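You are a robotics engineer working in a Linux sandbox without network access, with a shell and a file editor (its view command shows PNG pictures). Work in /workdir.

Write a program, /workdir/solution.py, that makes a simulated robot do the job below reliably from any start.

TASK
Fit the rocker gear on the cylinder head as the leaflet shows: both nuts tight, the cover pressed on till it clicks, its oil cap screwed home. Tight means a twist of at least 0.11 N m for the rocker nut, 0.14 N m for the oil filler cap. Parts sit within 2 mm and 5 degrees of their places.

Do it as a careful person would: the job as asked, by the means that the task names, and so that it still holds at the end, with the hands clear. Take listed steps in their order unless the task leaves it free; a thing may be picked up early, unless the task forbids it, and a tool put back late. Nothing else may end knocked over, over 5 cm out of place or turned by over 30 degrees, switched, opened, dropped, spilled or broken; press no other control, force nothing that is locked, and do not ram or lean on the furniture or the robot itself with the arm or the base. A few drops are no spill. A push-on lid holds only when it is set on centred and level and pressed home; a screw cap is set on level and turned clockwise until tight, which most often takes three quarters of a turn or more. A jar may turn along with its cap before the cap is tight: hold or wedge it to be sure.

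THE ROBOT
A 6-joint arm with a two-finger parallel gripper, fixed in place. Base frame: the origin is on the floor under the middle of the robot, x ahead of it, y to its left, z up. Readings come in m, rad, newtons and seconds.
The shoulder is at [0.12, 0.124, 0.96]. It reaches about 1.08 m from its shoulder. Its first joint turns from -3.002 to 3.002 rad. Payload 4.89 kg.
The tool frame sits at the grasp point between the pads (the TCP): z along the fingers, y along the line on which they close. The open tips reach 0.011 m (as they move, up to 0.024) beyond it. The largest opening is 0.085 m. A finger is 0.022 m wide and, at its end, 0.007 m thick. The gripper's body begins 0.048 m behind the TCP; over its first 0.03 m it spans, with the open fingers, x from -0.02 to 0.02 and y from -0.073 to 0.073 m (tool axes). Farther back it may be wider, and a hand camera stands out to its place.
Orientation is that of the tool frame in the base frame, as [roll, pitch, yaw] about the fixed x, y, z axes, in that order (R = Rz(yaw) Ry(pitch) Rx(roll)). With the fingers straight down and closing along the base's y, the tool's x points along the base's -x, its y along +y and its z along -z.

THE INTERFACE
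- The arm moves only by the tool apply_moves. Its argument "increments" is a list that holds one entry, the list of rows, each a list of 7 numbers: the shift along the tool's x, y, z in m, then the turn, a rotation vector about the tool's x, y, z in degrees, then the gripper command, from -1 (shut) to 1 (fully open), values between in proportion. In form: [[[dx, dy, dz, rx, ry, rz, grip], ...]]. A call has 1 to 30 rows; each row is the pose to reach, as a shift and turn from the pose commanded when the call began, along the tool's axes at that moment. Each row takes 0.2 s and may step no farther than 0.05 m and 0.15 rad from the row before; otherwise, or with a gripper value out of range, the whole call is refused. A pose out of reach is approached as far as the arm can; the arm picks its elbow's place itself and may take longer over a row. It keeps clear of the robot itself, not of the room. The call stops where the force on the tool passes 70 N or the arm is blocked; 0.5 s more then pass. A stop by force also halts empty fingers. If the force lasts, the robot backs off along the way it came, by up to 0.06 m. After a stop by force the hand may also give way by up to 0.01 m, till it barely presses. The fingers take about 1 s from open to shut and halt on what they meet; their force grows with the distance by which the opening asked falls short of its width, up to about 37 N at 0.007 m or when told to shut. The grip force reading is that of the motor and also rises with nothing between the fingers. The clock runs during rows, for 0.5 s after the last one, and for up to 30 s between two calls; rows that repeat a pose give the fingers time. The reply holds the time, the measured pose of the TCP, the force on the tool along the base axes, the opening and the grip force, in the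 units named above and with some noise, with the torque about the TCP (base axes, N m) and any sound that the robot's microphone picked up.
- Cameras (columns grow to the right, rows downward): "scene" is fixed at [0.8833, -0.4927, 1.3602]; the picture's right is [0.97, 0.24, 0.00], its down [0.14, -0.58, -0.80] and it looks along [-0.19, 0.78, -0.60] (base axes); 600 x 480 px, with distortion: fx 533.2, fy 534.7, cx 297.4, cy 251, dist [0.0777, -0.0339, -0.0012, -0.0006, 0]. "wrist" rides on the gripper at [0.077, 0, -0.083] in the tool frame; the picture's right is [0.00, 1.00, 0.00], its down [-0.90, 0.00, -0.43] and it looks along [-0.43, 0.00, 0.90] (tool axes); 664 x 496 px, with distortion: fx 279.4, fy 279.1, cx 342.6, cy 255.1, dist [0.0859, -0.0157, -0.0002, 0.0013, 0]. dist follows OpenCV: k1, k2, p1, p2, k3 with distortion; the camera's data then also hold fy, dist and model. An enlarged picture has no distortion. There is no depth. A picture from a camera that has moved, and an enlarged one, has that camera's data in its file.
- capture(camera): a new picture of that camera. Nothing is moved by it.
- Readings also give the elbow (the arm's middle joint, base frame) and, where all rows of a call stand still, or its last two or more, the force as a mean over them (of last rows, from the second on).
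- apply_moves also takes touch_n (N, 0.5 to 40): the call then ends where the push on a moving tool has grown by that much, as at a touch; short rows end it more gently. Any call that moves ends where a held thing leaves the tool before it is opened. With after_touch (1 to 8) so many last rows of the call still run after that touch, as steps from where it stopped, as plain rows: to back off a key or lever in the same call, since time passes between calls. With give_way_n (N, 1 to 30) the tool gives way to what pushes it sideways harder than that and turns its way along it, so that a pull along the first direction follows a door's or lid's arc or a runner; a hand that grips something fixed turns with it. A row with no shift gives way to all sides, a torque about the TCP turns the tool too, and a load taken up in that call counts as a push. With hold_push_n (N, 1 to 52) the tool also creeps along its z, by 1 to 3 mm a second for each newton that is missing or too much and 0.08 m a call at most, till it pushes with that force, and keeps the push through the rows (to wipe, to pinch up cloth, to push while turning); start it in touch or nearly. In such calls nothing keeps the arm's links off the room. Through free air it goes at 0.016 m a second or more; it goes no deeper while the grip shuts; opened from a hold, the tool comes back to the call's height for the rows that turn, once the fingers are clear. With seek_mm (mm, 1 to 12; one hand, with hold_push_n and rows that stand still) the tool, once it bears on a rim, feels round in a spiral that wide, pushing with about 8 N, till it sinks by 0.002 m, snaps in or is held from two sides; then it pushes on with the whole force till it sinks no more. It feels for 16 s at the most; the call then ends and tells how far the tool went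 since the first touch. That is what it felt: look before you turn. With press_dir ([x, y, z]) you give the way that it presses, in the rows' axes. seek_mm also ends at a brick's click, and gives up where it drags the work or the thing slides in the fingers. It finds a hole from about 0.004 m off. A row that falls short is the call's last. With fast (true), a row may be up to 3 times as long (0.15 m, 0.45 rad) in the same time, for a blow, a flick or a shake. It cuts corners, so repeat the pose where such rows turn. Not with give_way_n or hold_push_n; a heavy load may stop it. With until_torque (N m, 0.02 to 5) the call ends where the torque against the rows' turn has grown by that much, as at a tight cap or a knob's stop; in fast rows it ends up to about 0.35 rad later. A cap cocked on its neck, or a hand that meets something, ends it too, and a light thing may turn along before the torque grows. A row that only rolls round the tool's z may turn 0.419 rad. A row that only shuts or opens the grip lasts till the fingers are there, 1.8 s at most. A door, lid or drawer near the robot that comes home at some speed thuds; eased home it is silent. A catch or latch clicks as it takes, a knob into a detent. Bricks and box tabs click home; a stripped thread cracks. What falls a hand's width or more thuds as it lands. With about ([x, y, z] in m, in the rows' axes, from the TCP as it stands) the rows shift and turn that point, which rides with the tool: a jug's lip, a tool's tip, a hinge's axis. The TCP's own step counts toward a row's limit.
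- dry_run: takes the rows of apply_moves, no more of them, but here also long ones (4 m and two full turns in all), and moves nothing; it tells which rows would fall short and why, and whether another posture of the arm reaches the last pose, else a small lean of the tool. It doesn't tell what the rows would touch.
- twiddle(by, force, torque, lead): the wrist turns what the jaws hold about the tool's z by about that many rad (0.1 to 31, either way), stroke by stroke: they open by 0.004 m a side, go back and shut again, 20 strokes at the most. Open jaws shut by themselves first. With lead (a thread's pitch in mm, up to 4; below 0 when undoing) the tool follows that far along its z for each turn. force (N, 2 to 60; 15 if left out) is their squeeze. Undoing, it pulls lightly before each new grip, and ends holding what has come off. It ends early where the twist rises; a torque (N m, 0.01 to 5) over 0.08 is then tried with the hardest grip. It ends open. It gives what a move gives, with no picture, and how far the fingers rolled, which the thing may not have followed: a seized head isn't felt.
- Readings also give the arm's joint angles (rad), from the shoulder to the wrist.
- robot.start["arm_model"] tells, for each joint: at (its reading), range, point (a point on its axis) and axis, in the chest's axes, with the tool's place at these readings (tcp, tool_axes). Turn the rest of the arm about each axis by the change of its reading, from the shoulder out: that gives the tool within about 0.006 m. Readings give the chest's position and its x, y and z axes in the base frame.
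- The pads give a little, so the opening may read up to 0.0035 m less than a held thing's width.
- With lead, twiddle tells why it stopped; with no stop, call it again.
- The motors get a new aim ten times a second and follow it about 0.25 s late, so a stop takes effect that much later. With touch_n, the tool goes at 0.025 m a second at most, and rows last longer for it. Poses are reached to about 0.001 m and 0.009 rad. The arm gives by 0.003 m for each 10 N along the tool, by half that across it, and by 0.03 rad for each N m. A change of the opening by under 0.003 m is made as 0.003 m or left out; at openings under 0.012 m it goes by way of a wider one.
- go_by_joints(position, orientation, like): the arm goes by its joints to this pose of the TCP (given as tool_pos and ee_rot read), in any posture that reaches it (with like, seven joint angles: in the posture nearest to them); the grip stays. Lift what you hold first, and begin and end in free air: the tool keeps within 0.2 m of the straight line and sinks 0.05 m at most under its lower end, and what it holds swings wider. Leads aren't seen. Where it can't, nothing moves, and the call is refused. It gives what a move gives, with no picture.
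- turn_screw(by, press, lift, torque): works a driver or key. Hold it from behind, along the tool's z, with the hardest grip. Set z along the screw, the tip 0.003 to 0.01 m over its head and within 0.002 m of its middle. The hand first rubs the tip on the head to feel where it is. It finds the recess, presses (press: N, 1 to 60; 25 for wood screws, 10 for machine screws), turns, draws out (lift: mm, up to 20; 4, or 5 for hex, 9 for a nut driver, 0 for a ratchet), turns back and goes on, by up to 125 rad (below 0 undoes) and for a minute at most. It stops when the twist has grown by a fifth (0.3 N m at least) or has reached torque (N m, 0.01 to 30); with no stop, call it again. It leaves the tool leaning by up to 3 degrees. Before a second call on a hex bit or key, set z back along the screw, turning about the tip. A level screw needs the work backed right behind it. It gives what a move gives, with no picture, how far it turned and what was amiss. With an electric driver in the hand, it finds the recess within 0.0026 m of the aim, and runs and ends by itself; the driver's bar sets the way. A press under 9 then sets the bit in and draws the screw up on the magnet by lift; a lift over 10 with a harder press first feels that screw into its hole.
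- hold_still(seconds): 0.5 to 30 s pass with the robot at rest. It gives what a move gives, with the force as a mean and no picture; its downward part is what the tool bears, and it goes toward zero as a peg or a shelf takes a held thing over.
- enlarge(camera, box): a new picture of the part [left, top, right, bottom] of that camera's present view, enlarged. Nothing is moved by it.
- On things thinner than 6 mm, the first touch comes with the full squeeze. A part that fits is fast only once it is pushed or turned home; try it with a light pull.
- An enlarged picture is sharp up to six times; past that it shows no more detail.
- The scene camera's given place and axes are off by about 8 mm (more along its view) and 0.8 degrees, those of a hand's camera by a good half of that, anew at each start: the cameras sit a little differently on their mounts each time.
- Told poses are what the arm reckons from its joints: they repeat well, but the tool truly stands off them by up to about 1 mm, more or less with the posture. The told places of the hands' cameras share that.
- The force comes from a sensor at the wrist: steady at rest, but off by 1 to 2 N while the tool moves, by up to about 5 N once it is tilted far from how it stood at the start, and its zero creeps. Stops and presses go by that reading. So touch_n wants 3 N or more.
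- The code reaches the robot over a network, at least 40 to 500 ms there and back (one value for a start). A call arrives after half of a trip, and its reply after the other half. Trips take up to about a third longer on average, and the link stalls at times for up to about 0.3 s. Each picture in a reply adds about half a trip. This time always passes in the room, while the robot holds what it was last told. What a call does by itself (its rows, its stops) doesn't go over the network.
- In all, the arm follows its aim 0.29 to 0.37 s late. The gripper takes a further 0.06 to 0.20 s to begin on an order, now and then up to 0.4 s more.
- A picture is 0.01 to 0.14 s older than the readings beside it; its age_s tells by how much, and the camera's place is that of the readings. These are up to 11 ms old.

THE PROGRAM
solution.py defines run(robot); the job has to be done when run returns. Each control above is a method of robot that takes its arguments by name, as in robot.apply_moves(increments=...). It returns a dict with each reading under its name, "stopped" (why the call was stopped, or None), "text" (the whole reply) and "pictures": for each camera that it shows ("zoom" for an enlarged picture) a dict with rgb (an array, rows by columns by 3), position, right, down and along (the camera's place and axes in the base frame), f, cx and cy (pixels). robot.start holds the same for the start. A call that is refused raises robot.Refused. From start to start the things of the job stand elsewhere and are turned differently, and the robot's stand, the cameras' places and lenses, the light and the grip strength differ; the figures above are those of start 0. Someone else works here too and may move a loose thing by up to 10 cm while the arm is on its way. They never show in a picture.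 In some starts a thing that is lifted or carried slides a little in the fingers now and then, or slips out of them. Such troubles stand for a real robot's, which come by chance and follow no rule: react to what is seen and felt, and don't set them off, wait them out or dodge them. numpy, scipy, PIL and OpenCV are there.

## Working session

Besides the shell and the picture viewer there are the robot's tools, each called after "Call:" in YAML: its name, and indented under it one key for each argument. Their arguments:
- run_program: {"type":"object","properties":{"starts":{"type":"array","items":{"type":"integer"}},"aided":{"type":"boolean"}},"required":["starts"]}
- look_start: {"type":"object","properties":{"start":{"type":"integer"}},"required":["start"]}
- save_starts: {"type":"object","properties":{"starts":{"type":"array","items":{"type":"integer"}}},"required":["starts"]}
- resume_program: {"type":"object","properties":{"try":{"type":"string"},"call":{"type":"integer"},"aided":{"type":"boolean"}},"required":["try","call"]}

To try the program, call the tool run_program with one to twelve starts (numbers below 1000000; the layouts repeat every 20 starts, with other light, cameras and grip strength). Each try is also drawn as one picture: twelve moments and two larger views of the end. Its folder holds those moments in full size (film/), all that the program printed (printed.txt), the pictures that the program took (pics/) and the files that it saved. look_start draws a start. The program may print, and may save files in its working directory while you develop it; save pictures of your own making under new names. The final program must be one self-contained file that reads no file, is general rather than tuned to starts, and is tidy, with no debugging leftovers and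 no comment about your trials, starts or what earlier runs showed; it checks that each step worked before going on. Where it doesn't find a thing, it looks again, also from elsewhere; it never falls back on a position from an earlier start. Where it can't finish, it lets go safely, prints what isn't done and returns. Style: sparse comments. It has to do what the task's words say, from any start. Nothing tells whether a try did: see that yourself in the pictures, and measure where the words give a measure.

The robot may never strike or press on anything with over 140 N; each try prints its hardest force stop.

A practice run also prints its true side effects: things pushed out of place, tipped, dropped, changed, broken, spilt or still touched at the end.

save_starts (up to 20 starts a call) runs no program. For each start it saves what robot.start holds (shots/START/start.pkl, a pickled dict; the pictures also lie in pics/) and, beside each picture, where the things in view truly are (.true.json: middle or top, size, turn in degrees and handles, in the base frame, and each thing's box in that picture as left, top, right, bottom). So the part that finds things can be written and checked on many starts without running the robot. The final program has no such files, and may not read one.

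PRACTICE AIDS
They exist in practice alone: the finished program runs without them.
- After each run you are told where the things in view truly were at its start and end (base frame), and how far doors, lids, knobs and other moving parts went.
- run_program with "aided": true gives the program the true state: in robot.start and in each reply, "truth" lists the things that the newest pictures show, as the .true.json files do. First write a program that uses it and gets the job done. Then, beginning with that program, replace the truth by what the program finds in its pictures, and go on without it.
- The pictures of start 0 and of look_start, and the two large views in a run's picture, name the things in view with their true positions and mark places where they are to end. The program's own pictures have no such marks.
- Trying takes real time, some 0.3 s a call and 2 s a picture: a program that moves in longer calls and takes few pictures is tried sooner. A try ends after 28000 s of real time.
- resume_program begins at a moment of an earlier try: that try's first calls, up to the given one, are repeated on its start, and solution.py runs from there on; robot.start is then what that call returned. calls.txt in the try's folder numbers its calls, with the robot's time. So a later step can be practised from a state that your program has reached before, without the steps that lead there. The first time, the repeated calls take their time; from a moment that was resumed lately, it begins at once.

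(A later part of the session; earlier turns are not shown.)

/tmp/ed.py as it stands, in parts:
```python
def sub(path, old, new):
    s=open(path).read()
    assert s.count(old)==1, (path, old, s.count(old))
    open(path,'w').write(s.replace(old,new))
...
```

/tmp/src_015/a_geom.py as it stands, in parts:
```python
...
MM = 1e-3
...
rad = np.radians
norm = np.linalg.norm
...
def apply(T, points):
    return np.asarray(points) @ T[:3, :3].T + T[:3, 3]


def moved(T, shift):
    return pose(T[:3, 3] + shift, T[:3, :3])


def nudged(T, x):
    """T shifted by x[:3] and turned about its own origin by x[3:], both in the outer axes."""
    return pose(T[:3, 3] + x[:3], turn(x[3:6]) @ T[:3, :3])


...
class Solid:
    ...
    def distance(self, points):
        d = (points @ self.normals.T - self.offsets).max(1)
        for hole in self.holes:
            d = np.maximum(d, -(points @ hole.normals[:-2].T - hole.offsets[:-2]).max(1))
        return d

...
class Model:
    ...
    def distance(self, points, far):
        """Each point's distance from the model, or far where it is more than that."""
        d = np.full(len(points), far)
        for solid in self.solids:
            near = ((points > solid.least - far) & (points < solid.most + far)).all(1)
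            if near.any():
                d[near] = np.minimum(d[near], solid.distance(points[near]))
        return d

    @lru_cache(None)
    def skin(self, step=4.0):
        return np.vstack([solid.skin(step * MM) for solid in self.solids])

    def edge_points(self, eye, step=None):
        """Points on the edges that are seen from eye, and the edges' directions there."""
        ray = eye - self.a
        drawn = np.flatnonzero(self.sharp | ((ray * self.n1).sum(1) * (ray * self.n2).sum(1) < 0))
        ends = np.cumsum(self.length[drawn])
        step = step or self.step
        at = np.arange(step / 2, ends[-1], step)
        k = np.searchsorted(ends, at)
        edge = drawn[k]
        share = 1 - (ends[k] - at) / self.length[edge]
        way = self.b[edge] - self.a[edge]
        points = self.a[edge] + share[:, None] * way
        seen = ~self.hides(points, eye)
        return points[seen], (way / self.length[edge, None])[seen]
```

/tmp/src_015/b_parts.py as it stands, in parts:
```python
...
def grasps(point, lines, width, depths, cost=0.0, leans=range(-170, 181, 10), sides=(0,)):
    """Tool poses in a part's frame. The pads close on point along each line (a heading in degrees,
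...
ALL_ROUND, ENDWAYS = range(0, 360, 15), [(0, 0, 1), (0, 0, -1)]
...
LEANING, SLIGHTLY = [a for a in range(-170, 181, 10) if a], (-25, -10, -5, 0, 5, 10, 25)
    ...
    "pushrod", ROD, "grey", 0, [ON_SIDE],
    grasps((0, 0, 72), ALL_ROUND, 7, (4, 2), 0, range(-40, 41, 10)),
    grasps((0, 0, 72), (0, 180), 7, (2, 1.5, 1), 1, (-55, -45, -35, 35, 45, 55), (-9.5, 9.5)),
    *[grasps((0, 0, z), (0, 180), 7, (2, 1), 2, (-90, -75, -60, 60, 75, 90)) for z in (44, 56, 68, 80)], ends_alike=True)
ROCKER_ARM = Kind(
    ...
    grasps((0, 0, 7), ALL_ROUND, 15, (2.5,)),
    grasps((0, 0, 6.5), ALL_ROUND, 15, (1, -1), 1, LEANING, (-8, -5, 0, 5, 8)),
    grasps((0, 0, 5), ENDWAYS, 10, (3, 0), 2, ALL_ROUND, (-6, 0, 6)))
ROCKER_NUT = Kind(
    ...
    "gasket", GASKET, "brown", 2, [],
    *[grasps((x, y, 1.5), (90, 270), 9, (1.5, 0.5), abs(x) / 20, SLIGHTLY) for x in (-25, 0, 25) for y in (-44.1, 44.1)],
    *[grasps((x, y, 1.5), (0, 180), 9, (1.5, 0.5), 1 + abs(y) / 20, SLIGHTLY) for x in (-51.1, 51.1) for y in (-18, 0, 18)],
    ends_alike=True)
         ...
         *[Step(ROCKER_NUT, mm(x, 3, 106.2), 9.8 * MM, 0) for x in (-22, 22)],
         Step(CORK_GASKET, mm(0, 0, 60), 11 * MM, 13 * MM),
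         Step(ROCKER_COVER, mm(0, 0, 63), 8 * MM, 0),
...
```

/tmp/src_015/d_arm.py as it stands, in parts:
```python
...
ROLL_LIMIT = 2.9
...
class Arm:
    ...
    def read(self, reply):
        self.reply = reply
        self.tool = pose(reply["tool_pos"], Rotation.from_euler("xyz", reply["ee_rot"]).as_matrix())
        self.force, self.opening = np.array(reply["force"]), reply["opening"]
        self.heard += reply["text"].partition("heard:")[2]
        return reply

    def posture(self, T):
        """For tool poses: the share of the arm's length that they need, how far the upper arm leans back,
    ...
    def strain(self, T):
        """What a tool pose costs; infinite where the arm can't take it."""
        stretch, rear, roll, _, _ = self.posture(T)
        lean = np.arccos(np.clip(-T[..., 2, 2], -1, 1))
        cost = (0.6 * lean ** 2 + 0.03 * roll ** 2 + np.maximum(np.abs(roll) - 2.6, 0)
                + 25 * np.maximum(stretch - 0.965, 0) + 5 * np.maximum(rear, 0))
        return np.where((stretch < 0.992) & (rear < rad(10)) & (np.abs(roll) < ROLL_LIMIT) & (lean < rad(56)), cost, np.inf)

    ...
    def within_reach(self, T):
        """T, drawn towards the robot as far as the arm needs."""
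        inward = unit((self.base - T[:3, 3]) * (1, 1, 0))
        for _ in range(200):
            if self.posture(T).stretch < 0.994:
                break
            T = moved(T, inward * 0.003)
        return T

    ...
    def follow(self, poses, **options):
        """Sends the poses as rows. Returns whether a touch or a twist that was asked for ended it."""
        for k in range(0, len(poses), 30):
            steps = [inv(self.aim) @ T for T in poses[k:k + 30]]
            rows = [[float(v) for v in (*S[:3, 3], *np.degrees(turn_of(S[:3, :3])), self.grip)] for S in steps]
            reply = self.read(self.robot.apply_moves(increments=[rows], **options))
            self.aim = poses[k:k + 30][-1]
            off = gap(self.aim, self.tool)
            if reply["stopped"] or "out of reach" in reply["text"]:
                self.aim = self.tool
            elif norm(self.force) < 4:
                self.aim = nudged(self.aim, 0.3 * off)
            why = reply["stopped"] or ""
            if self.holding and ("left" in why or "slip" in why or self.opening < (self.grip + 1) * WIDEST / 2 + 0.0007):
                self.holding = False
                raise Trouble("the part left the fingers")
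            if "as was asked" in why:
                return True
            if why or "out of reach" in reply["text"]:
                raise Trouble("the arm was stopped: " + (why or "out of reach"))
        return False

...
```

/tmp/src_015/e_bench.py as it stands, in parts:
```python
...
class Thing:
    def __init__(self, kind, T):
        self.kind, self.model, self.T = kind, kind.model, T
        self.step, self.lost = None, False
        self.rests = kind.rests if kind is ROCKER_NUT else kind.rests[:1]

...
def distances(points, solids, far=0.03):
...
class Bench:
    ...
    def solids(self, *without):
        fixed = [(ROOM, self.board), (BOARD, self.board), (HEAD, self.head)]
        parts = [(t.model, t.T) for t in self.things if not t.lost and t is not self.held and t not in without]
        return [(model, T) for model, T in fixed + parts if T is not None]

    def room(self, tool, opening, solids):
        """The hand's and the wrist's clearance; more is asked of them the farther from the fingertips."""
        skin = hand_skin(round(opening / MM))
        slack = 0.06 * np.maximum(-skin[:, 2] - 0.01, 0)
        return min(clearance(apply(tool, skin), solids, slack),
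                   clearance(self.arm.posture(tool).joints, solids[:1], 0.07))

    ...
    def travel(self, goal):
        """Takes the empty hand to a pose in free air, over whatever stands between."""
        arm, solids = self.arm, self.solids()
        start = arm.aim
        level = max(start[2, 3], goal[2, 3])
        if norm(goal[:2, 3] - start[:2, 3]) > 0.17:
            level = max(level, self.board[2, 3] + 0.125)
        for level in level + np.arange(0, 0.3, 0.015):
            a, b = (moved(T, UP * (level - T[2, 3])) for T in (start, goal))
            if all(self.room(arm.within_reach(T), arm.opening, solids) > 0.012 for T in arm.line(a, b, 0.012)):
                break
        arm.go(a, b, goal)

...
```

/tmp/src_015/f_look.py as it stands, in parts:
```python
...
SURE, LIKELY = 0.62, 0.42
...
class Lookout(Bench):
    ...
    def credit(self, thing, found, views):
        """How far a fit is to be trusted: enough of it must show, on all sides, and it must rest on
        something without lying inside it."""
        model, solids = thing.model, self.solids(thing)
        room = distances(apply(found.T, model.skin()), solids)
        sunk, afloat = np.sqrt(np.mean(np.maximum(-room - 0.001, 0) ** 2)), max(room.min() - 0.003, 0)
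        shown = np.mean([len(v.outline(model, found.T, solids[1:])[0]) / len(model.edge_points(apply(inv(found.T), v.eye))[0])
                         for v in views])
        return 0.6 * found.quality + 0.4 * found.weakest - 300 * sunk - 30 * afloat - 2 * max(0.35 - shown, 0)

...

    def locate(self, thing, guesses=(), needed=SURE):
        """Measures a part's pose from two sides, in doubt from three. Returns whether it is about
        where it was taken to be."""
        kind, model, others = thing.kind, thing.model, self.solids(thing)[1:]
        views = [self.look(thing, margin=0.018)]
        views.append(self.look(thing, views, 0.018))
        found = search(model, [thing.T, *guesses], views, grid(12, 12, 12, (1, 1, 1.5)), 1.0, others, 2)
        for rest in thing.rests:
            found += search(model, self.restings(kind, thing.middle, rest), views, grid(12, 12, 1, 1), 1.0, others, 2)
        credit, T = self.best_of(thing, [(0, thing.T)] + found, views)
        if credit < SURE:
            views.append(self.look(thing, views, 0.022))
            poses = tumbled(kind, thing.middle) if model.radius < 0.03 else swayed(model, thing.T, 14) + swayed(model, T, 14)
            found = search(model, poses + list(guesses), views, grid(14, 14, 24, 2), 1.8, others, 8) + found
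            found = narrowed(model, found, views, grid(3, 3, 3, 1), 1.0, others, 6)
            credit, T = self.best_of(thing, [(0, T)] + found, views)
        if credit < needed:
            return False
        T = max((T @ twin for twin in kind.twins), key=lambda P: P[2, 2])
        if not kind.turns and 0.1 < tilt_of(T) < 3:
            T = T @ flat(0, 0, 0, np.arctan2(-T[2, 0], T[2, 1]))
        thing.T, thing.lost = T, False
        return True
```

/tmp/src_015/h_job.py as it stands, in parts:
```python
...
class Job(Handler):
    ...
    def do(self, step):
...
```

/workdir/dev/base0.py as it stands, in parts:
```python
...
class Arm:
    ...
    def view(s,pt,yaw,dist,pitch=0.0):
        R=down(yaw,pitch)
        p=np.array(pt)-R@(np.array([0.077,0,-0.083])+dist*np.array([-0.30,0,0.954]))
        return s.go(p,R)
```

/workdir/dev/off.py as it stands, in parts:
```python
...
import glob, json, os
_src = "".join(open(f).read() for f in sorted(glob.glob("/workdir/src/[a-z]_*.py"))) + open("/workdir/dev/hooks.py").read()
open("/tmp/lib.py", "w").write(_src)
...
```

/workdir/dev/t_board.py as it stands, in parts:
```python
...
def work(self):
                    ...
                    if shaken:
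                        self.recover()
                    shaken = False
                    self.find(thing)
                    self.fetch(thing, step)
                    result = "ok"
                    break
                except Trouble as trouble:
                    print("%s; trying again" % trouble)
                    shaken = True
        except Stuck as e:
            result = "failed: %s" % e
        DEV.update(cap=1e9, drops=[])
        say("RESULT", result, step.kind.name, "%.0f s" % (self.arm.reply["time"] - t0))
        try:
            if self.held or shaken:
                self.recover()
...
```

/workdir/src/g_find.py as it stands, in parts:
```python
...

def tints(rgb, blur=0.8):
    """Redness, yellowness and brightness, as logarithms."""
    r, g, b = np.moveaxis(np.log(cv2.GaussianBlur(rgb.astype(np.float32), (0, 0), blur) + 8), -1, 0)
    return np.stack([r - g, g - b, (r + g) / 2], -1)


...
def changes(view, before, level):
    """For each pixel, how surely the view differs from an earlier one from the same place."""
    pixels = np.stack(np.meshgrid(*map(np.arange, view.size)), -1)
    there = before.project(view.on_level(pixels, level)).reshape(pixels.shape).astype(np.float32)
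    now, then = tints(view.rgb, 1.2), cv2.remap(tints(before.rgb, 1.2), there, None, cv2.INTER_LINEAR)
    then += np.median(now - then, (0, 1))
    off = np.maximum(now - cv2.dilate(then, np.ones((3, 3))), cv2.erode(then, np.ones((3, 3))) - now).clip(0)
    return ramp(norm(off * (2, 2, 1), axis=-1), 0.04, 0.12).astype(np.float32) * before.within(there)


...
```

```bash
cd /workdir; for s in 60 65 75; do echo "== $s"; grep -E "DROP|locate|RESULT|PRINT|SEEK|plan: none|=====|stopped in" runs/015_start$s/log.txt | grep -v "out of reach" | sed -E 's/credits ([^ ]+) [^v]*views/cr \1 v/; s/ cpu.*//; s/; trying again//; s/ yaw [-0-9.]+//g; s/ +/ /g' | awk '{k=$3" "$4; if (k=="plan: none;"||k=="plan: none") {n++; next} if (n) {print "   none x" n; n=0} print}' | grep -v "left the fingers" | awk '/=====/{g=($0~/gasket/)} !g || /DROP|RESULT|=====|stopped in/' | cut -c1-130; done
```

```text
== 60
[23 55s] ===== 1 pushrod
[31 102s] locate pushrod True q 0.89/0.88 cr 0.88@0 v 2 at [-245.1 -103.9 40.5] tilt 0.0 true-est [0.7 1. 0.7] tilt 0
[38 117s] DROP pushrod at [-245. -104. 91.] height 51 step carry from head 273
[51 146s] locate pushrod False q 0.28/0.14 cr 0.15@90 v 3 at [-198.2 -89.4 1.6] tilt 90.0 true-est [-61.8 40.9 56.6] tilt 45
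[62 189s] locate pushrod False q 0.16/0.06 cr 0.09@38 v 3 at [-289.8 -105.9 93. ] tilt 37.7 true-est [ 14.8 -12.1 -34.8] tilt 45
[68 208s] locate pushrod True q 0.88/0.66 cr 0.79@45 v 3 at [-271. -103.9 56.5] tilt 44.9 true-est [ 0.1 -0.2 1.7] tilt 45
[68 208s] SEEK pushrod True
[73 227s] PRINT the pushrod has moved
[81 242s] locate pushrod True q 0.90/0.71 cr 0.82@45 v 2 at [-270.8 -104.2 56.5] tilt 44.5 true-est [0. 0.1 1.7] tilt 45
[88 263s] DROP pushrod at [-212. -69. 66.] height 35 step carry from head 201
[101 295s] locate pushrod False q 0.10/0.02 cr 0.07@90 v 3 at [-186.6 -58.1 4.7] tilt 90.0 true-est [-57.1 25.8 0.5] tilt 90
[109 332s] locate pushrod True q 0.82/0.75 cr 0.79@90 v 2 at [-245.1 -80.8 4.3] tilt 90.0 true-est [0.4 0.6 0.9] tilt 90
[109 332s] SEEK pushrod True
   none x1
[123 369s] . apply_moves {'touch_n': 3} F [1. 1.3 0.3] Mz -0.120 o 6.8 g 41 stopped in row 9: TOUCH
[132 389s] locate pushrod True q 0.96/0.93 cr 0.94@0 v 2 at [ 179.3 -119. 40.2] tilt 0.0 true-est [0.7 0.4 1.2] tilt 180
[141 413s] RESULT ok pushrod 358 s
[146 424s] . apply_moves {'touch_n': 3} F [0. 0.4 0.5] Mz 0.020 o 6.8 g 41 stopped in row 9: TOUCH
[148 430s] ===== 6 pivot ball
[157 447s] locate pivot ball True q 0.88/0.86 cr 0.87@0 v 2 at [149.7 -19.5 13.2] tilt 0.0 true-est [ 0.5 -0.1 1.2] tilt 0
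[163 463s] DROP pivot ball at [150. -19. 29.] height 24 step lift from head 154
[173 481s] locate pivot ball True q 0.83/0.81 cr 0.83@0 v 2 at [149.1 -18.7 13.1] tilt 0.0 true-est [0.3 0. 1.3] tilt 0
[180 500s] DROP pivot ball at [149. -19. 40.] height 35 step carry from head 153
[193 530s] locate pivot ball False q 0.23/0.08 cr 0.17@90 v 3 at [141.7 -10.8 11.3] tilt 90.0 true-est [ 0. -12.8 3.1] tilt 0
[201 566s] locate pivot ball True q 0.87/0.83 cr 0.85@0 v 2 at [150.3 -20. 13.4] tilt 0.0 true-est [ 0.5 -0.2 1. ] tilt 0
[201 566s] SEEK pivot ball True
[212 593s] RESULT ok pivot ball 164 s
[217 604s] . apply_moves {'touch_n': 3} F [0.5 0.5 0.8] Mz 0.040 o 15.0 g 34 stopped in row 9: TOUCH
[219 609s] ===== 2 pushrod
[228 629s] locate pushrod True q 0.88/0.88 cr 0.88@0 v 2 at [-300. -103.8 40.5] tilt 0.0 true-est [0.5 0.2 0.7] tilt 0
[234 642s] DROP pushrod at [-300. -104. 64.] height 24 step lift from head 323
[244 662s] locate pushrod True q 0.88/0.89 cr 0.89@0 v 2 at [-300.3 -104.1 40.1] tilt 0.0 true-est [0.9 0.2 1.1] tilt 0
[251 679s] DROP pushrod at [-284. -97. 91.] height 51 step carry from head 305
[264 708s] locate pushrod False q 0.43/0.24 cr 0.25@81 v 3 at [-221.1 -98.9 25.4] tilt 81.1 true-est [ 4.1 -1.6 3.8] tilt 112
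[274 755s] locate pushrod False q 0.30/0.15 cr 0.24@14 v 3 at [-81.7 -19.5 48.8] tilt 14.0 true-est [-150.6 40.6 -19.5] tilt 112
[280 774s] locate pushrod True q 0.71/0.64 cr 0.67@67 v 3 at [-217.5 -97.5 28.2] tilt 67.5 true-est [ 0.6 -0. 1. ] tilt 112
[280 774s] SEEK pushrod True
[291 808s] RESULT ok pushrod 198 s
[296 819s] . apply_moves {'touch_n': 3} F [1.9 1.4 1.3] Mz 0.110 o 6.8 g 41 stopped in row 4: TOUCH
[298 824s] ===== 9 gasket
[437 1218s] RESULT failed gasket 394 s
[438 1220s] ===== 5 pivot ball
[447 1237s] locate pivot ball True q 0.88/0.85 cr 0.87@0 v 2 at [209.6 -19.4 13.3] tilt 0.0 true-est [1. 0.2 1.2] tilt 0
[453 1253s] DROP pivot ball at [210. -20. 37.] height 32 step lift from head 213
[463 1271s] locate pivot ball True q 0.89/0.88 cr 0.89@0 v 2 at [209.8 -19.5 13.6] tilt 0.0 true-est [0.9 0.4 0.9] tilt 0
[470 1292s] DROP pivot ball at [156. -11. 40.] height 35 step carry from head 159
[483 1322s] locate pivot ball False q 0.07/0.02 cr 0.05@0 v 3 at [111.8 10.1 5.2] tilt 0.0 true-est [-0.6 15.3 1.2] tilt 0
[495 1368s] locate pivot ball True q 0.48/0.39 cr 0.44@180 v 3 at [209.2 -21.2 5.5] tilt 180.0 true-est [-9.5 38.2 1. ] tilt 180
[495 1368s] SEEK pivot ball True
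   none x25
[504 1408s] . apply_moves {} F [ 0.7 -0.4 0.2] Mz 0.010 o 7.1 g 0 stopped in row 4: the held thing left the tool; the commanded po
[515 1436s] locate pivot ball False q 0.42/0.38 cr 0.41@180 v 3 at [209.8 -20. 5.8] tilt 180.0 true-est [-10.7 37.8 0.6] tilt 180
[526 1481s] locate pivot ball True q 0.47/0.42 cr 0.45@180 v 3 at [209.3 -20.4 5. ] tilt 180.0 true-est [-10.1 37.7 1.4] tilt 180
[526 1481s] SEEK pivot ball True
   none x37
[528 1492s] PRINT there is no way to grip the pivot ball
[538 1544s] locate pivot ball False q 0.50/0.44 cr 0.48@180 v 3 at [209.3 -20. 5.8] tilt 180.0 true-est [-10.3 37.5 0.7] tilt 180
[549 1583s] locate pivot ball True q 0.48/0.40 cr 0.45@173 v 3 at [210.1 -20.3 5.4] tilt 172.5 true-est [-10.7 38.2 1.1] tilt 180
[549 1583s] SEEK pivot ball True
   none x22
[559 1622s] . apply_moves {} F [ 0.5 0.4 -1.6] Mz 0.020 o 7.1 g 0 stopped in row 3: the held thing left the tool; the commanded po
[570 1646s] locate pivot ball False q 0.41/0.32 cr 0.37@172 v 3 at [209.3 -20. 5. ] tilt 172.3 true-est [-10.3 37.4 1.5] tilt 180
[581 1686s] locate pivot ball True q 0.48/0.43 cr 0.46@176 v 3 at [209.2 -20.3 4.9] tilt 175.8 true-est [-10.1 37.5 1.6] tilt 180
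[581 1686s] SEEK pivot ball True
   none x37
[583 1695s] PRINT there is no way to grip the pivot ball
[583 1695s] RESULT failed pivot ball 474 s
== 65
[23 54s] ===== 5 pivot ball
[31 98s] locate pivot ball True q 0.84/0.82 cr 0.83@0 v 2 at [149.4 -19.4 13.5] tilt 0.0 true-est [-0.2 0.7 -0.3] tilt 0
[38 116s] DROP pivot ball at [150. -20. 40.] height 35 step carry from head 185
[51 145s] locate pivot ball False q 0.02/0.00 cr 0.01@108 v 3 at [109.9 -11.4 9.2] tilt 107.7 true-est [ 22. -33. 4.] tilt 0
[59 181s] locate pivot ball True q 0.82/0.80 cr 0.81@0 v 2 at [149.5 -19.2 12.9] tilt 0.0 true-est [-0.3 0.6 0.3] tilt 0
[59 181s] SEEK pivot ball True
[68 203s] DROP pivot ball at [150. -19. 40.] height 35 step carry from head 185
[81 232s] locate pivot ball False q 0.02/0.00 cr 0.01@82 v 3 at [121.1 -17.2 8.4] tilt 81.9 true-est [ 18.2 -21.9 4.8] tilt 0
[89 267s] locate pivot ball True q 0.83/0.79 cr 0.81@0 v 2 at [149.8 -19.5 13.2] tilt 0.0 true-est [-0.4 -0. -0. ] tilt 0
[89 267s] SEEK pivot ball True
[100 294s] RESULT ok pivot ball 240 s
[105 305s] . apply_moves {'touch_n': 3} F [ 0. 0.1 -0.2] Mz 0.000 o 14.0 g 22 stopped in row 5: TOUCH
[107 310s] ===== 1 pushrod
[116 330s] locate pushrod True q 0.87/0.87 cr 0.87@0 v 2 at [-245.4 -105.4 39.6] tilt 0.0 true-est [0.3 0.4 0.5] tilt 0
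[122 344s] DROP pushrod at [-245. -105. 64.] height 24 step lift from head 265
[132 365s] locate pushrod True q 0.79/0.57 cr 0.70@0 v 2 at [-245.1 -105. 39.9] tilt 0.0 true-est [-0.3 0.3 0.2] tilt 0
[139 383s] DROP pushrod at [-245. -105. 91.] height 51 step carry from head 265
[151 407s] locate pushrod False q 0.11/0.02 cr 0.07@4 v 3 at [-194. -78.4 43.3] tilt 3.6 true-est [-56.1 16.8 -3.2] tilt 0
[162 450s] locate pushrod False q 0.42/0.03 cr 0.27@90 v 3 at [-84.3 -16.1 9.2] tilt 90.0 true-est [-177.7 50.6 30.9] tilt 0
[168 476s] locate pushrod False q 0.49/0.32 cr 0.41@90 v 3 at [-233.5 80.7 12.2] tilt 90.0 true-est [-141.1 -123.4 28. ] tilt 0
[172 490s] locate pushrod True q 0.82/0.82 cr 0.82@0 v 2 at [-245.3 -106. 40.1] tilt 0.0 true-est [-0.4 -0.1 0. ] tilt 0
[172 490s] SEEK pushrod True
[183 516s] RESULT ok pushrod 206 s
[188 526s] . apply_moves {'touch_n': 3} F [ 1.2 -0.2 0.8] Mz 0.010 o 6.6 g 32 stopped in row 9: TOUCH
[190 532s] ===== 2 pushrod
[199 551s] locate pushrod True q 0.85/0.81 cr 0.83@0 v 2 at [-300.4 -105.4 39.7] tilt 0.0 true-est [0. 0.4 0.4] tilt 0
[205 566s] DROP pushrod at [-300. -105. 48.] height 8 step lift from head 312
[215 586s] locate pushrod True q 0.86/0.84 cr 0.86@0 v 2 at [-300.1 -105.6 39.7] tilt 0.0 true-est [-0. 0.7 0.4] tilt 0
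[222 603s] DROP pushrod at [-248. -84. 91.] height 51 step carry from head 257
[232 622s] locate pushrod True q 0.90/0.47 cr 0.72@90 v 2 at [-206.7 -59. 2.5] tilt 90.0 true-est [-0.9 0.1 1.6] tilt 90
   none x1
[243 649s] . apply_moves {'touch_n': 3} F [ 0.6 -0.8 1.7] Mz 0.080 o 6.6 g 33 stopped in row 9: TOUCH
[252 670s] locate pivot ball True q 0.86/0.85 cr 0.86@0 v 2 at [209.2 -19.4 13.5] tilt 0.0 true-est [ 0.7 -0. -0.3] tilt 0
[256 678s] locate pushrod True q 0.92/0.90 cr 0.91@0 v 2 at [ 60.1 -61.1 39.9] tilt 0.0 true-est [ 0.3 -0.3 0.2] tilt 0
[265 698s] RESULT ok pushrod 166 s
[270 709s] . apply_moves {'touch_n': 3} F [ 0. -0.7 -0.3] Mz 0.020 o 6.6 g 32 stopped in row 10: TOUCH
[272 715s] ===== 6 pivot ball
[281 733s] locate pivot ball True q 0.85/0.83 cr 0.84@0 v 2 at [209.4 -19.2 13.1] tilt 0.0 true-est [0.4 0. 0.1] tilt 0
[288 750s] DROP pivot ball at [173. -13. 40.] height 35 step carry from head 206
[301 779s] locate pivot ball False q 0.01/0.00 cr 0.00@90 v 3 at [126. -14.2 7.9] tilt 90.0 true-est [ 33.7 -32.6 -2.7] tilt 0
[312 821s] locate pivot ball False q 0.39/0.30 cr 0.35@173 v 3 at [209.2 -19.8 6.3] tilt 173.0 true-est [-21. 30.3 -1.1] tilt 0
[316 837s] locate pivot ball True q 0.85/0.82 cr 0.83@0 v 2 at [172.5 -13.6 5.1] tilt 0.0 true-est [ 0.5 -0.1 0.1] tilt 0
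[316 837s] SEEK pivot ball True
[325 857s] DROP pivot ball at [172. -14. 40.] height 35 step carry from head 205
[338 886s] locate pivot ball False q 0.01/0.00 cr 0.00@90 v 3 at [124.3 -16.7 6.9] tilt 90.0 true-est [ 33.6 -29. -1.7] tilt 0
[349 929s] locate pivot ball False q 0.34/0.28 cr 0.32@174 v 3 at [209.6 -19.9 5.2] tilt 173.8 true-est [-24.2 33.7 -0. ] tilt 0
[353 945s] locate pivot ball True q 0.83/0.80 cr 0.82@0 v 2 at [168.9 -13.7 4.9] tilt 0.0 true-est [0.1 0.5 0.3] tilt 0
[353 945s] SEEK pivot ball True
[364 970s] RESULT ok pivot ball 255 s
[369 980s] . apply_moves {'touch_n': 3} F [ 0.9 0.3 -0.8] Mz 0.010 o 14.8 g 26 stopped in row 9: TOUCH
[371 986s] ===== 9 gasket
[387 1020s] DROP gasket at [-226. 45. 37.] height 35 step carry from head 201
[465 1271s] . apply_moves {} F [-0.6 0.3 3.9] Mz -0.010 o 9.0 g 0 stops so far: 1, the hardest at 70 N | stopped in row 1: the for
[465 1272s] PRINT the arm was stopped: stopped in row 1: the force on the tool passed its limit at 70 N (the readings are from aft
[479 1304s] . apply_moves {} F [-0.4 0.2 0.1] Mz 0.010 o 0.0 g 23 stops so far: 1, the hardest at 70 N | stopped in row 3: the hel
[479 1305s] PRINT the arm was stopped: stopped in row 3: the held thing left the tool; the commanded pose is now the measured one
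[479 1305s] RESULT failed gasket 319 s
[480 1305s] . apply_moves {} F [-0.8 -0.1 -0.8] Mz -0.020 o 0.0 g 27 stops so far: 1, the hardest at 70 N | stopped in row 3: the 
[480 1306s] PRINT the arm was stopped: stopped in row 3: the held thing left the tool; the commanded pose is now the measured one;
[481 1308s] ===== 7 rocker nut
[490 1326s] locate pivot ball True q 0.86/0.81 cr 0.84@0 v 2 at [ 60.1 -59.9 5.5] tilt 0.0 true-est [-0.4 -0.1 -0.4] tilt 0
[494 1335s] locate rocker nut True q 0.82/0.79 cr 0.81@0 v 2 at [ -30.2 -158.8 9.5] tilt 0.0 true-est [ 0.3 0.6 -0.4] tilt 0
[501 1354s] DROP rocker nut at [ -30. -159. 45.] height 35 step carry from head 201
[514 1384s] locate rocker nut False q 0.17/0.03 cr 0.10@95 v 3 at [ -26.7 -156.5 7.4] tilt 94.8 true-est [-14.7 12.5 0.7] tilt 90
[523 1463s] locate rocker nut True q 0.82/0.79 cr 0.81@90 v 2 at [ -46.2 -158.3 8. ] tilt 90.0 true-est [ 0.3 -0. 0.1] tilt 90
[523 1463s] SEEK rocker nut True
   none x1
[536 1496s] . apply_moves {'touch_n': 3} F [ 0.1 -1. 1.7] Mz 0.060 o 18.3 g 24 stops so far: 1, the hardest at 70 N | stopped in r
[545 1516s] locate rocker nut True q 0.87/0.85 cr 0.86@0 v 2 at [ 59.5 -120.9 9.9] tilt 0.0 true-est [ 0.1 0.5 -0.7] tilt 0
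[552 1535s] DROP rocker nut at [ 59. -121. 45.] height 35 step carry from head 184
[565 1565s] locate rocker nut False q 0.08/0.05 cr 0.07@83 v 3 at [ 52. -109.7 10.8] tilt 82.8 true-est [ -3.5 -12.7 -1.6] tilt 0
[574 1635s] locate rocker nut True q 0.89/0.88 cr 0.89@0 v 2 at [ 59.2 -121.1 9.7] tilt 0.0 true-est [-0.4 0.4 -0.5] tilt 0
[574 1635s] SEEK rocker nut True
[585 1665s] RESULT ok rocker nut 356 s
[590 1676s] . apply_moves {'touch_n': 3} F [ 0.2 -0.1 0.1] Mz 0.000 o 16.0 g 23 stops so far: 1, the hardest at 70 N | stopped in 
[592 1682s] ===== 10 rocker cover
[601 1702s] locate rocker cover True q 0.77/0.66 cr 0.72@0 v 2 at [324.3 66.1 42. ] tilt 0.0 true-est [-0.1 0.4 0.3] tilt 0
[608 1718s] DROP rocker cover at [214. 59. 78.] height 35 step carry from head 239
[621 1751s] locate rocker cover False q 0.24/0.11 cr 0.19@88 v 3 at [180.6 53.4 59. ] tilt 88.4 true-est [ 29.2 -20.6 -16.8] tilt 
[629 1818s] locate rocker cover True q 0.73/0.56 cr 0.66@0 v 2 at [216.1 59. 41.5] tilt 0.0 true-est [0.3 0.7 0.7] tilt 0
[629 1818s] SEEK rocker cover True
[638 1841s] DROP rocker cover at [216. 59. 77.] height 35 step carry from head 241
[651 1871s] locate rocker cover False q 0.14/0.10 cr 0.10@85 v 3 at [185.3 56.1 56.9] tilt 84.9 true-est [ 24. -19.1 -14.7] tilt 0
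[659 1932s] locate rocker cover True q 0.72/0.57 cr 0.66@0 v 2 at [216.3 59.4 41.5] tilt 0.0 true-est [-0.2 0.6 0.7] tilt 0
[659 1932s] SEEK rocker cover True
[670 1963s] RESULT ok rocker cover 280 s
[676 1984s] . apply_moves {'touch_n': 3} F [-0.7 -0.4 -2.7] Mz -0.030 o 30.0 g 33 stops so far: 1, the hardest at 70 N | stopped i
== 75
[23 51s] ===== 6 pivot ball
[31 95s] locate pivot ball True q 0.88/0.85 cr 0.87@0 v 2 at [149.3 -20.2 13.7] tilt 0.0 true-est [ 0.2 0.3 -0. ] tilt 0
[38 111s] DROP pivot ball at [149. -20. 72.] height 67 step carry from head 154
[51 142s] locate pivot ball False q 0.18/0.03 cr 0.12@90 v 3 at [138.2 -13.3 12. ] tilt 90.0 true-est [-12.5 -2.7 1.7] tilt 0
[60 184s] locate pivot ball True q 0.90/0.86 cr 0.89@0 v 2 at [148.7 -21. 13.5] tilt 0.0 true-est [ 0.3 -0.7 0.1] tilt 0
[60 184s] SEEK pivot ball True
[69 207s] DROP pivot ball at [149. -21. 72.] height 67 step carry from head 154
[82 236s] locate pivot ball False q 0.20/0.08 cr 0.15@83 v 3 at [137.8 -12.9 9.6] tilt 82.9 true-est [-12.1 -2.8 4.1] tilt 0
[90 269s] locate pivot ball True q 0.87/0.83 cr 0.86@0 v 2 at [148.4 -19.6 13.8] tilt 0.0 true-est [ 0.2 0. -0.1] tilt 0
[90 269s] SEEK pivot ball True
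[101 295s] RESULT ok pivot ball 244 s
[106 306s] . apply_moves {'touch_n': 3} F [-0.2 -0.1 1. ] Mz -0.010 o 14.4 g 28 stopped in row 7: TOUCH
[108 312s] ===== 5 pivot ball
[117 329s] locate pivot ball True q 0.89/0.88 cr 0.88@0 v 2 at [209.3 -20.3 14. ] tilt 0.0 true-est [ 0.6 0.6 -0.2] tilt 0
[124 346s] DROP pivot ball at [173. -15. 80.] height 75 step carry from head 177
[137 376s] locate pivot ball False q 0.03/0.01 cr 0.02@90 v 3 at [122.1 3.2 7.1] tilt 90.0 true-est [-36.6 -38.5 -1.4] tilt 180
[147 419s] locate pivot ball False q 0.41/0.36 cr 0.39@170 v 3 at [209.6 -20.7 5.3] tilt 169.5 true-est [42.2 6.5 0.4] tilt 180
[153 442s] locate pivot ball False q 0.38/0.30 cr 0.32@180 v 3 at [208.8 -21.4 4.2] tilt 180.0 true-est [42.1 5.5 1.5] tilt 180
[157 469s] locate pivot ball True q 0.74/0.67 cr 0.71@176 v 2 at [175.3 4.5 6. ] tilt 175.7 true-est [ 0. 0.1 -0.3] tilt 180
[157 469s] SEEK pivot ball True
   none x21
[166 494s] PRINT the fingers missed the pivot ball
[174 511s] locate pivot ball True q 0.74/0.67 cr 0.71@176 v 2 at [177.5 10.8 6.3] tilt 176.4 true-est [ 0.2 -0.9 -0.6] tilt 180
   none x25
[180 536s] . apply_moves {} F [0.1 0.1 1.6] Mz -0.010 o 6.4 g 0 stopped in row 1: the held thing left the tool; the commanded pose
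[180 537s] PRINT the arm was stopped: stopped in row 1: the held thing left the tool; the commanded pose is now the measured one
[188 552s] locate pivot ball True q 0.74/0.66 cr 0.70@180 v 2 at [178.8 10.4 5.3] tilt 180.0 true-est [ 0.4 -0.3 0.4] tilt 180
   none x25
[199 580s] . apply_moves {'touch_n': 3} F [-0.1 0.4 1. ] Mz 0.000 o 14.0 g 39 stopped in row 10: TOUCH
[208 605s] locate pivot ball True q 0.70/0.56 cr 0.64@180 v 2 at [ 58.3 -121.7 4. ] tilt 180.0 true-est [0.7 0.2 1.6] tilt 180
   none x21
[219 634s] . apply_moves {'touch_n': 3} F [ 0.6 -1.4 1.8] Mz 0.170 o 14.8 g 24 stopped in row 10: TOUCH
[230 663s] locate pivot ball False q 0.51/0.46 cr 0.49@90 v 3 at [ 60.8 -119.7 7.5] tilt 90.0 true-est [ 0.1 -0.7 0.2] tilt 90
[240 708s] locate pivot ball False q 0.46/0.39 cr 0.39@180 v 3 at [208.2 -22. 5.3] tilt 180.0 true-est [-91.9 46.7 0.4] tilt 0
[246 729s] locate pivot ball False q 0.43/0.37 cr 0.40@172 v 3 at [209.1 -20.3 6.9] tilt 172.2 true-est [-92.5 48.5 -1.1] tilt 0
[252 750s] locate pivot ball True q 0.65/0.54 cr 0.60@90 v 3 at [ 61.3 -119.4 7.3] tilt 90.0 true-est [ 0.2 -0.1 0.4] tilt 90
[252 750s] SEEK pivot ball True
[261 780s] DROP pivot ball at [ 61. -120. 44.] height 36 step carry from head 149
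[268 791s] RESULT failed: time cap pivot ball 479 s
[268 791s] ===== 9 gasket
[280 816s] . apply_moves {'touch_n': 5} F [ 0.3 -0.3 1.4] Mz 0.000 o 25.2 g 0 stopped in row 7: TOUCH
[354 985s] DROP gasket at [-226. 44. 28.] height 26 step lift from head 227
[355 987s] RESULT failed gasket 196 s
[357 990s] ===== 1 pushrod
[366 1009s] locate pushrod True q 0.82/0.49 cr 0.69@0 v 2 at [-246.1 -104.6 41.1] tilt 0.0 true-est [-0.3 -0.2 -0.5] tilt 0
[373 1024s] DROP pushrod at [-216. -86. 91.] height 51 step carry from head 238
[385 1047s] locate pushrod False q 0.66/0.31 cr 0.37@88 v 3 at [-172. -52.5 2.1] tilt 87.6 true-est [ 0.1 -0. 2.5] tilt 90
[393 1081s] locate pushrod True q 0.76/0.65 cr 0.72@90 v 2 at [-172.3 -52.3 4.2] tilt 90.0 true-est [-0.3 -0. 0.4] tilt 90
[393 1081s] SEEK pushrod True
   none x1
[406 1113s] . apply_moves {'touch_n': 3} F [-1.1 1.1 2.4] Mz -0.020 o 6.8 g 39 stopped in row 9: TOUCH
[415 1133s] locate pushrod True q 0.92/0.89 cr 0.91@0 v 2 at [-120.4 120.6 40.2] tilt 0.0 true-est [ 0.1 -0.2 0.4] tilt 0
[422 1150s] DROP pushrod at [-120. 120. 75.] height 35 step carry from head 159
[435 1177s] locate pushrod True q 0.87/0.86 cr 0.87@0 v 3 at [-120. 119.3 40.6] tilt 0.0 true-est [ 0.2 0.2 -0. ] tilt 0
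[444 1203s] RESULT ok pushrod 213 s
[449 1215s] . apply_moves {'touch_n': 3} F [-0.4 -0.1 1. ] Mz 0.010 o 6.8 g 39 stopped in row 9: TOUCH
[451 1221s] ===== 2 pushrod
[460 1240s] locate pushrod True q 0.83/0.49 cr 0.70@0 v 2 at [-301.1 -104.8 40.9] tilt 0.0 true-est [-0. -0.3 -0.4] tilt 0
[466 1254s] DROP pushrod at [-301. -105. 73.] height 33 step lift from head 324
[476 1273s] locate pushrod True q 0.85/0.82 cr 0.83@0 v 2 at [-300.3 -104.7 40.7] tilt 0.0 true-est [ 0.4 0.3 -0.2] tilt 0
[483 1290s] DROP pushrod at [-300. -105. 91.] height 51 step carry from head 323
[496 1317s] locate pushrod False q 0.21/0.02 cr 0.14@16 v 3 at [-231. -81.9 48.6] tilt 15.8 true-est [33.3 66.5 -8. ] tilt 0
[506 1368s] locate pushrod False q 0.28/0.06 cr -0.11@24 v 3 at [-24.6 -48.8 48.3] tilt 23.8 true-est [155.6 236. -7.6] tilt 0
[512 1388s] locate pushrod False q 0.16/0.13 cr 0.12@57 v 3 at [117.2 21.9 83.2] tilt 57.3 true-est [-131.3 -127.7 -42.5] tilt 0
[518 1410s] locate pushrod False q 0.64/0.12 cr 0.40@90 v 3 at [ -6.3 -26.2 68.4] tilt 90.0 true-est [152.6 264.9 -27.8] tilt 0
[526 1451s] locate pushrod True q 0.64/0.13 cr 0.44@90 v 3 at [ 88.4 -174. -0.6] tilt 90.0 true-est [ -13. -286.5 41.2] tilt 0
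[526 1451s] SEEK pushrod True
[534 1471s] locate pivot ball False q 0.26/0.16 cr 0.15@71 v 3 at [ 46.1 -112.2 13. ] tilt 70.6 true-est [-9.6 -6.8 -5.4] tilt 90
[544 1525s] locate pivot ball False q 0.40/0.23 cr 0.32@93 v 3 at [129.7 49.2 6.5] tilt 93.4 true-est [-64.8 166.4 1.2] tilt 90
[550 1547s] locate pivot ball False q 0.25/0.19 cr 0.16@129 v 3 at [191.1 69.2 90.5] tilt 129.3 true-est [-168.5 99. -84.8] tilt 0
[557 1575s] locate pivot ball False q 0.34/0.24 cr 0.20@105 v 3 at [182.1 65.9 89.6] tilt 105.2 true-est [-172.5 90.3 -83.9] tilt 
[567 1607s] RESULT failed pushrod 386 s
```

```bash
cd /workdir; awk '/^\[387 /,/^\[481 /' runs/015_start65/log.txt | sed -E 's/credits ([^ ]+) [^v]*views/cr \1 v/; s/ cpu.*//; s/; trying again//; s/ +/ /g' | cut -c1-330 | tail -42
```

```text
[388 1022s] PRINT the part left the fingers
[399 1045s] locate gasket False q 0.52/0.35 cr 0.45@0 v 3 at [-217. 44.5 11.5] yaw -44.6 tilt 0.0 true-est [-6.1 6.8 -0.4] yaw -45.0 tilt 0
[401 1061s] by_change gasket 1.00 0.87 0.77 0.62 (-254.07 82.66 3.99 | -63.0 47.5 64.5) true-est [ -8. -47.4 6.7] yaw -45.0 tilt 0
[403 1089s] by_change gasket 1.11 1.03 0.99 0.70 (-212.72 85.48 5.07 | -62.8 50.0 65.9) true-est [-39.2 -20.1 5.7] yaw -45.0 tilt 0
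[408 1136s] locate gasket True q 0.85/0.80 cr 0.83@0 v 2 at [-226.1 44.5 11.7] yaw 135.4 tilt 0.0 true-est [ 0.4 0.4 -0.6] yaw -45.0 tilt 0
[408 1136s] SEEK gasket True
[410 1141s] NOT SHOWN pivot ball 0.28/39 [ 2.59 1.07 -0.15 -0.07 0.18 -0.04] true-est [ 2.5 0.5 -2.4] yaw -10.0 tilt 0
[414 1149s] locate pivot ball True q 0.87/0.83 cr 0.86@0 v 2 at [-98.8 -38.6 5.3] yaw 12.3 tilt 0.0 true-est [ 0.5 0.2 -0.2] yaw -10.0 tilt 0
[414 1149s] plan (0.00 44.10 25.24 | 180.0 -0.0 0.0) w 9.0 spare 8 lean 0/0 roll 1.19/0.18 stretch 0.687
[419 1164s] close_in False off [-0.07 -0.21 0.03]
[421 1168s] PRINT the fingers missed the gasket
[429 1183s] locate gasket True q 0.81/0.79 cr 0.81@0 v 2 at [-225.9 43.7 11.5] yaw 135.4 tilt 0.0 true-est [-0.2 0.1 -0.3] yaw -45.0 tilt 0
[429 1183s] plan (0.00 44.10 25.24 | 180.0 -0.0 0.0) w 9.0 spare 8 lean 0/0 roll 1.19/0.18 stretch 0.686
[434 1200s] close_in False off [-0.09 0.28 0.01]
[436 1204s] PRINT the fingers missed the gasket
[444 1219s] locate gasket True q 0.83/0.82 cr 0.83@0 v 2 at [-226. 43.9 11.5] yaw 135.4 tilt 0.0 true-est [-0.3 -0.1 -0.4] yaw -45.0 tilt 0
[444 1219s] plan (0.00 44.10 25.24 | 180.0 -0.0 0.0) w 9.0 spare 8 lean 0/0 roll 1.20/0.18 stretch 0.686
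[449 1235s] close_in False off [ 0.41 -0.17 -0.2 ]
[451 1240s] PRINT the fingers missed the gasket
[459 1255s] locate gasket True q 0.82/0.78 cr 0.80@0 v 2 at [-226.1 45.3 11.5] yaw 135.6 tilt 0.0 true-est [-0.2 -0.2 -0.4] yaw -44.0 tilt 0
[459 1255s] plan (0.00 44.10 25.24 | 180.0 -0.0 0.0) w 9.0 spare 8 lean 0/0 roll 1.19/0.18 stretch 0.688
[464 1271s] close_in False off [ 0.04 -0.17 -0.01]
[465 1271s] . apply_moves {} F [-0.6 0.3 3.9] Mz -0.010 o 9.0 g 0 stops so far: 1, the hardest at 70 N | stopped in row 1: the force on the tool passed its limit at 70 N (the readings are from after the stop); the commanded pose is now the measured one
[465 1272s] PRINT the arm was stopped: stopped in row 1: the force on the tool passed its limit at 70 N (the readings are from after the stop); the commanded pose is now the measured one
[466 1272s] . apply_moves {} F [-0.5 -0.1 -1.3] Mz -0.010 o 0.0 g 27 stops so far: 1, the hardest at 70 N
[467 1274s] . apply_moves {} F [-0.4 -0.2 -1.4] Mz 0.000 o 0.0 g 26 stops so far: 1, the hardest at 70 N
[468 1277s] . apply_moves {} F [-0.4 -0.3 -1.5] Mz 0.000 o 85.0 g 0 stops so far: 1, the hardest at 70 N
[470 1280s] . apply_moves {} F [-0.4 -0.2 -0.5] Mz 0.020 o 85.0 g 0 stops so far: 1, the hardest at 70 N
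[472 1283s] . apply_moves {} F [-0.4 -0.4 -1.1] Mz 0.000 o 85.0 g 0 stops so far: 1, the hardest at 70 N
[473 1288s] locate gasket True q 0.82/0.80 cr 0.81@0 v 2 at [-226.1 43.8 11.4] yaw 135.6 tilt 0.0 true-est [-0.2 -0.2 -0.3] yaw -44.0 tilt 0
[473 1288s] plan (0.00 44.10 25.24 | 180.0 -0.0 0.0) w 9.0 spare 8 lean 0/0 roll 1.19/0.18 stretch 0.686
[474 1288s] . apply_moves {} F [-0.4 -0.4 -1. ] Mz 0.000 o 25.0 g 0 stops so far: 1, the hardest at 70 N
[475 1294s] . apply_moves {} F [-0.2 -0.4 -0.6] Mz 0.020 o 25.0 g 0 stops so far: 1, the hardest at 70 N
[477 1299s] . apply_moves {'touch_n': 5} F [-0.2 -0.5 -0.6] Mz 0.010 o 25.0 g 0 stops so far: 1, the hardest at 70 N
[478 1302s] . apply_moves {'touch_n': 5} F [ 0. -0.4 -0.6] Mz 0.010 o 25.0 g 0 stops so far: 1, the hardest at 70 N
[478 1304s] close_in False off [ 0.34 0.07 -0.26]
[479 1304s] . apply_moves {} F [-0.4 0.2 0.1] Mz 0.010 o 0.0 g 23 stops so far: 1, the hardest at 70 N | stopped in row 3: the held thing left the tool; the commanded pose is now the measured one
[479 1305s] PRINT the arm was stopped: stopped in row 3: the held thing left the tool; the commanded pose is now the measured one
[479 1305s] RESULT failed gasket 319 s
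[480 1305s] . apply_moves {} F [-0.8 -0.1 -0.8] Mz -0.020 o 0.0 g 27 stops so far: 1, the hardest at 70 N | stopped in row 3: the held thing left the tool; the commanded pose is now the measured one
[480 1306s] PRINT the arm was stopped: stopped in row 3: the held thing left the tool; the commanded pose is now the measured one; at the end
[481 1306s] . apply_moves {} F [ 0.1 -0.1 -1. ] Mz -0.020 o 0.0 g 26 stops so far: 1, the hardest at 70 N
```

```bash
cd /workdir
cat > /tmp/e1.py <<'E'
exec(open('/tmp/ed.py').read())
A,B,C,D,E_,F,G,H = ['/workdir/src/'+n for n in 'a_geom.py b_parts.py c_view.py d_arm.py e_bench.py f_look.py g_find.py h_job.py'.split()]
sub(A, '''    def edge_points(self''', '''    @lru_cache(None)
    def flesh(self):
        """Points all through the inside."""
        points = np.stack(np.meshgrid(*np.linspace(self.corners.min(0), self.corners.max(0), 18)[1:-1].T), -1).reshape(-1, 3)
        return points[self.distance(points, MM) < 0][::3]

    def edge_points(self''')
sub(B, "(2, 1.5, 1), 1, (-55", "(2.5, 1.8), 1, (-55")
sub(B, "(-9.5, 9.5)),\n    *[grasps((0, 0, z), (0, 180), 7, (2, 1), 2,", "(-9.5, 9.5)),\n    *[grasps((0, 0, z), (0, 180), 7, (4, 2.3), 2,")
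sub(B, "ALL_ROUND, 7, (4, 2), 0", "ALL_ROUND, 7, (4, 2.5), 0")
sub(B, "15, (1, -1), 1, LEANING, (-8, -5, 0, 5, 8))", "15, (3.5, 2.2), 1, LEANING, (-10, -8, -4, 0, 4, 8, 10))")
sub(B, "ENDWAYS, 10, (3, 0), 2, ALL_ROUND, (-6, 0, 6))", "ENDWAYS, 10, (5, 2), 2, ALL_ROUND, (-7, 0, 7))")
sub(B, "9, (1.5, 0.5), abs(x)", "9, (2.7, 0.6), abs(x)")
sub(B, "9, (1.5, 0.5), 1 + abs(y)", "9, (2.7, 0.6), 1 + abs(y)")
sub(B, "11 * MM, 13 * MM)", "11 * MM, 15 * MM)")
sub(D, '''                + 25 * np.maximum(stretch - 0.965, 0) + 5 * np.maximum(rear, 0))
        return np.where((stretch < 0.992) & (rear < rad(10)) & (np.abs(roll) < ROLL_LIMIT) & (lean < rad(56)), cost, np.inf)''',
'''                + 25 * np.maximum(stretch - 0.965, 0) + 10 * np.maximum(0.35 - stretch, 0) + 5 * np.maximum(rear, 0))
        possible = (0.28 < stretch) & (stretch < 0.992) & (rear < rad(10)) & (np.abs(roll) < ROLL_LIMIT) & (lean < rad(56))
        return np.where(possible, cost, np.inf)''')
sub(D, '''        """T, drawn towards the robot as far as the arm needs."""''', '''        """T, moved towards the robot or away from it as far as the arm needs."""''')
sub(D, '''            if self.posture(T).stretch < 0.994:
                break
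            T = moved(T, inward * 0.003)''', '''            stretch = self.posture(T).stretch
            if 0.27 < stretch < 0.994:
                break
            T = moved(T, inward * 0.003 * np.sign(stretch - 0.5))''')
sub(D, '''            if reply["stopped"] or "out of reach" in reply["text"]:
                self.aim = self.tool
            elif norm(self.force) < 4:
                self.aim = nudged(self.aim, 0.3 * off)''', '''            if reply["stopped"] or "out of reach" in reply["text"]:
                self.aim = self.tool
            elif norm(self.force) < 4:
                self.aim = nudged(self.aim, (0.3 if norm(off[:3]) < 0.004 else 0.9) * off)''')
sub(E_, "        self.step, self.lost = None, False\n", "        self.step, self.lost, self.guesses = None, False, []\n")
sub(F, '''        sunk, afloat = np.sqrt(np.mean(np.maximum(-room - 0.001, 0) ** 2)), max(room.min() - 0.003, 0)
''', '''        sunk = max(np.sqrt(np.mean(np.maximum(-d - 0.001, 0) ** 2)) for d in (room, distances(apply(found.T, model.flesh()), solids)))
        afloat = max(room.min() - 0.003, 0)
''')
sub(F, "return 0.6 * found.quality + 0.4 * found.weakest - 300", "return np.sqrt(found.quality * found.weakest) - 300")
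sub(F, '''    def locate(self, thing, guesses=(), needed=SURE):
        """Measures a part's pose from two sides, in doubt from three. Returns whether it is about
        where it was taken to be."""''', '''    def locate(self, thing, guesses=(), needed=SURE):
        """Measures a part's pose from two sides, in doubt from three. Returns whether it is about
        where it was taken to be; right there, less credit will do."""''')
sub(F, '''        if credit < needed:
            return False''', '''        as_known = not thing.lost and norm(apply(T, model.middle) - thing.middle) < 0.003
        if credit < (LIKELY if as_known else needed):
            return False''')
sub(F, '''        arm, solids = self.arm, self.solids()
        middle = apply(T, model.middle)''', '''        arm, solids = self.arm, self.solids() + [(model, T)]
        middle = apply(T, model.middle)''')
sub(G, '''def tints(rgb, blur=0.8):
    """Redness, yellowness and brightness, as logarithms."""
    r, g, b = np.moveaxis(np.log(cv2.GaussianBlur(rgb.astype(np.float32), (0, 0), blur) + 8), -1, 0)''',
'''def tints(rgb, blur=0.8, black=8):
    """Redness, yellowness and brightness, as logarithms."""
    r, g, b = np.moveaxis(np.log(cv2.GaussianBlur(rgb.astype(np.float32), (0, 0), blur) + black), -1, 0)''')
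sub(G, "now, then = tints(view.rgb, 1.2), cv2.remap(tints(before.rgb, 1.2),", "now, then = tints(view.rgb, 1.2, 60), cv2.remap(tints(before.rgb, 1.2, 60),")
E
python3 /tmp/e1.py; python3 /tmp/t3.py 60:103 60:105 60:486 60:488 65:304 65:306 75:139 75:141 75:498 75:500 75:387 75:389
```

```text
60:103 pushrod [ 0.14  0.38  0.07 -0.1   0.16  0.18] [([0.41, 0.438, 0.772], 0), ([0.465, 0.416, 0.736], 90)]
60:105 pushrod [ 0.11  0.6  -0.55 -0.13 -0.03  0.02] [([0.41, 0.438, 0.772], 0), ([0.465, 0.416, 0.736], 90)]
60:486 pivot ball [ 0.06 -0.4  -0.25 -0.14  0.05  0.26] [([0.781, 0.243, 0.737], 0), ([0.819, 0.175, 0.737], 180)]
60:488 pivot ball [-0.08 -0.21 -0.6  -0.1   0.04 -0.29] [([0.781, 0.243, 0.737], 0), ([0.819, 0.175, 0.737], 180)]
65:304 pivot ball [-0.84 -0.82 -0.1   0.2  -0.05  0.18] [([0.671, 0.272, 0.737], 0), ([0.88, 0.097, 0.737], 0)]
65:306 pivot ball [-0.68 -0.61  0.36 -0.02 -0.09  0.11] [([0.671, 0.272, 0.737], 0), ([0.88, 0.097, 0.737], 0)]
75:139 pivot ball [-0.75 -0.02 -0.04 -0.17 -0.13  0.1 ] [([0.01, -0.747, 0.737], 0), ([0.144, -0.789, 0.737], 180)]
75:141 pivot ball [-0.2  -0.15 -0.75 -0.19  0.01  0.12] [([0.01, -0.747, 0.737], 0), ([0.144, -0.789, 0.737], 180)]
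75:498 pushrod [ 0.08 -0.87  0.02  0.1  -0.1  -0.02] [([0.403, -0.374, 0.772], 0), ([0.066, -0.888, 0.772], 0)]
75:500 pushrod [-0.78  0.14 -0.23 -0.07 -0.17  0.23] [([0.403, -0.374, 0.772], 0), ([0.066, -0.888, 0.772], 0)]
75:387 pushrod [-0.45  0.71 -0.39  0.12 -0.14  0.19] [([0.403, -0.375, 0.772], 0), ([0.349, -0.503, 0.736], 90)]
75:389 pushrod [ 0.43 -0.3   0.05  0.02  0.09 -0.13] [([0.403, -0.375, 0.772], 0), ([0.349, -0.503, 0.736], 90)]
```

View /tmp/a.jpg

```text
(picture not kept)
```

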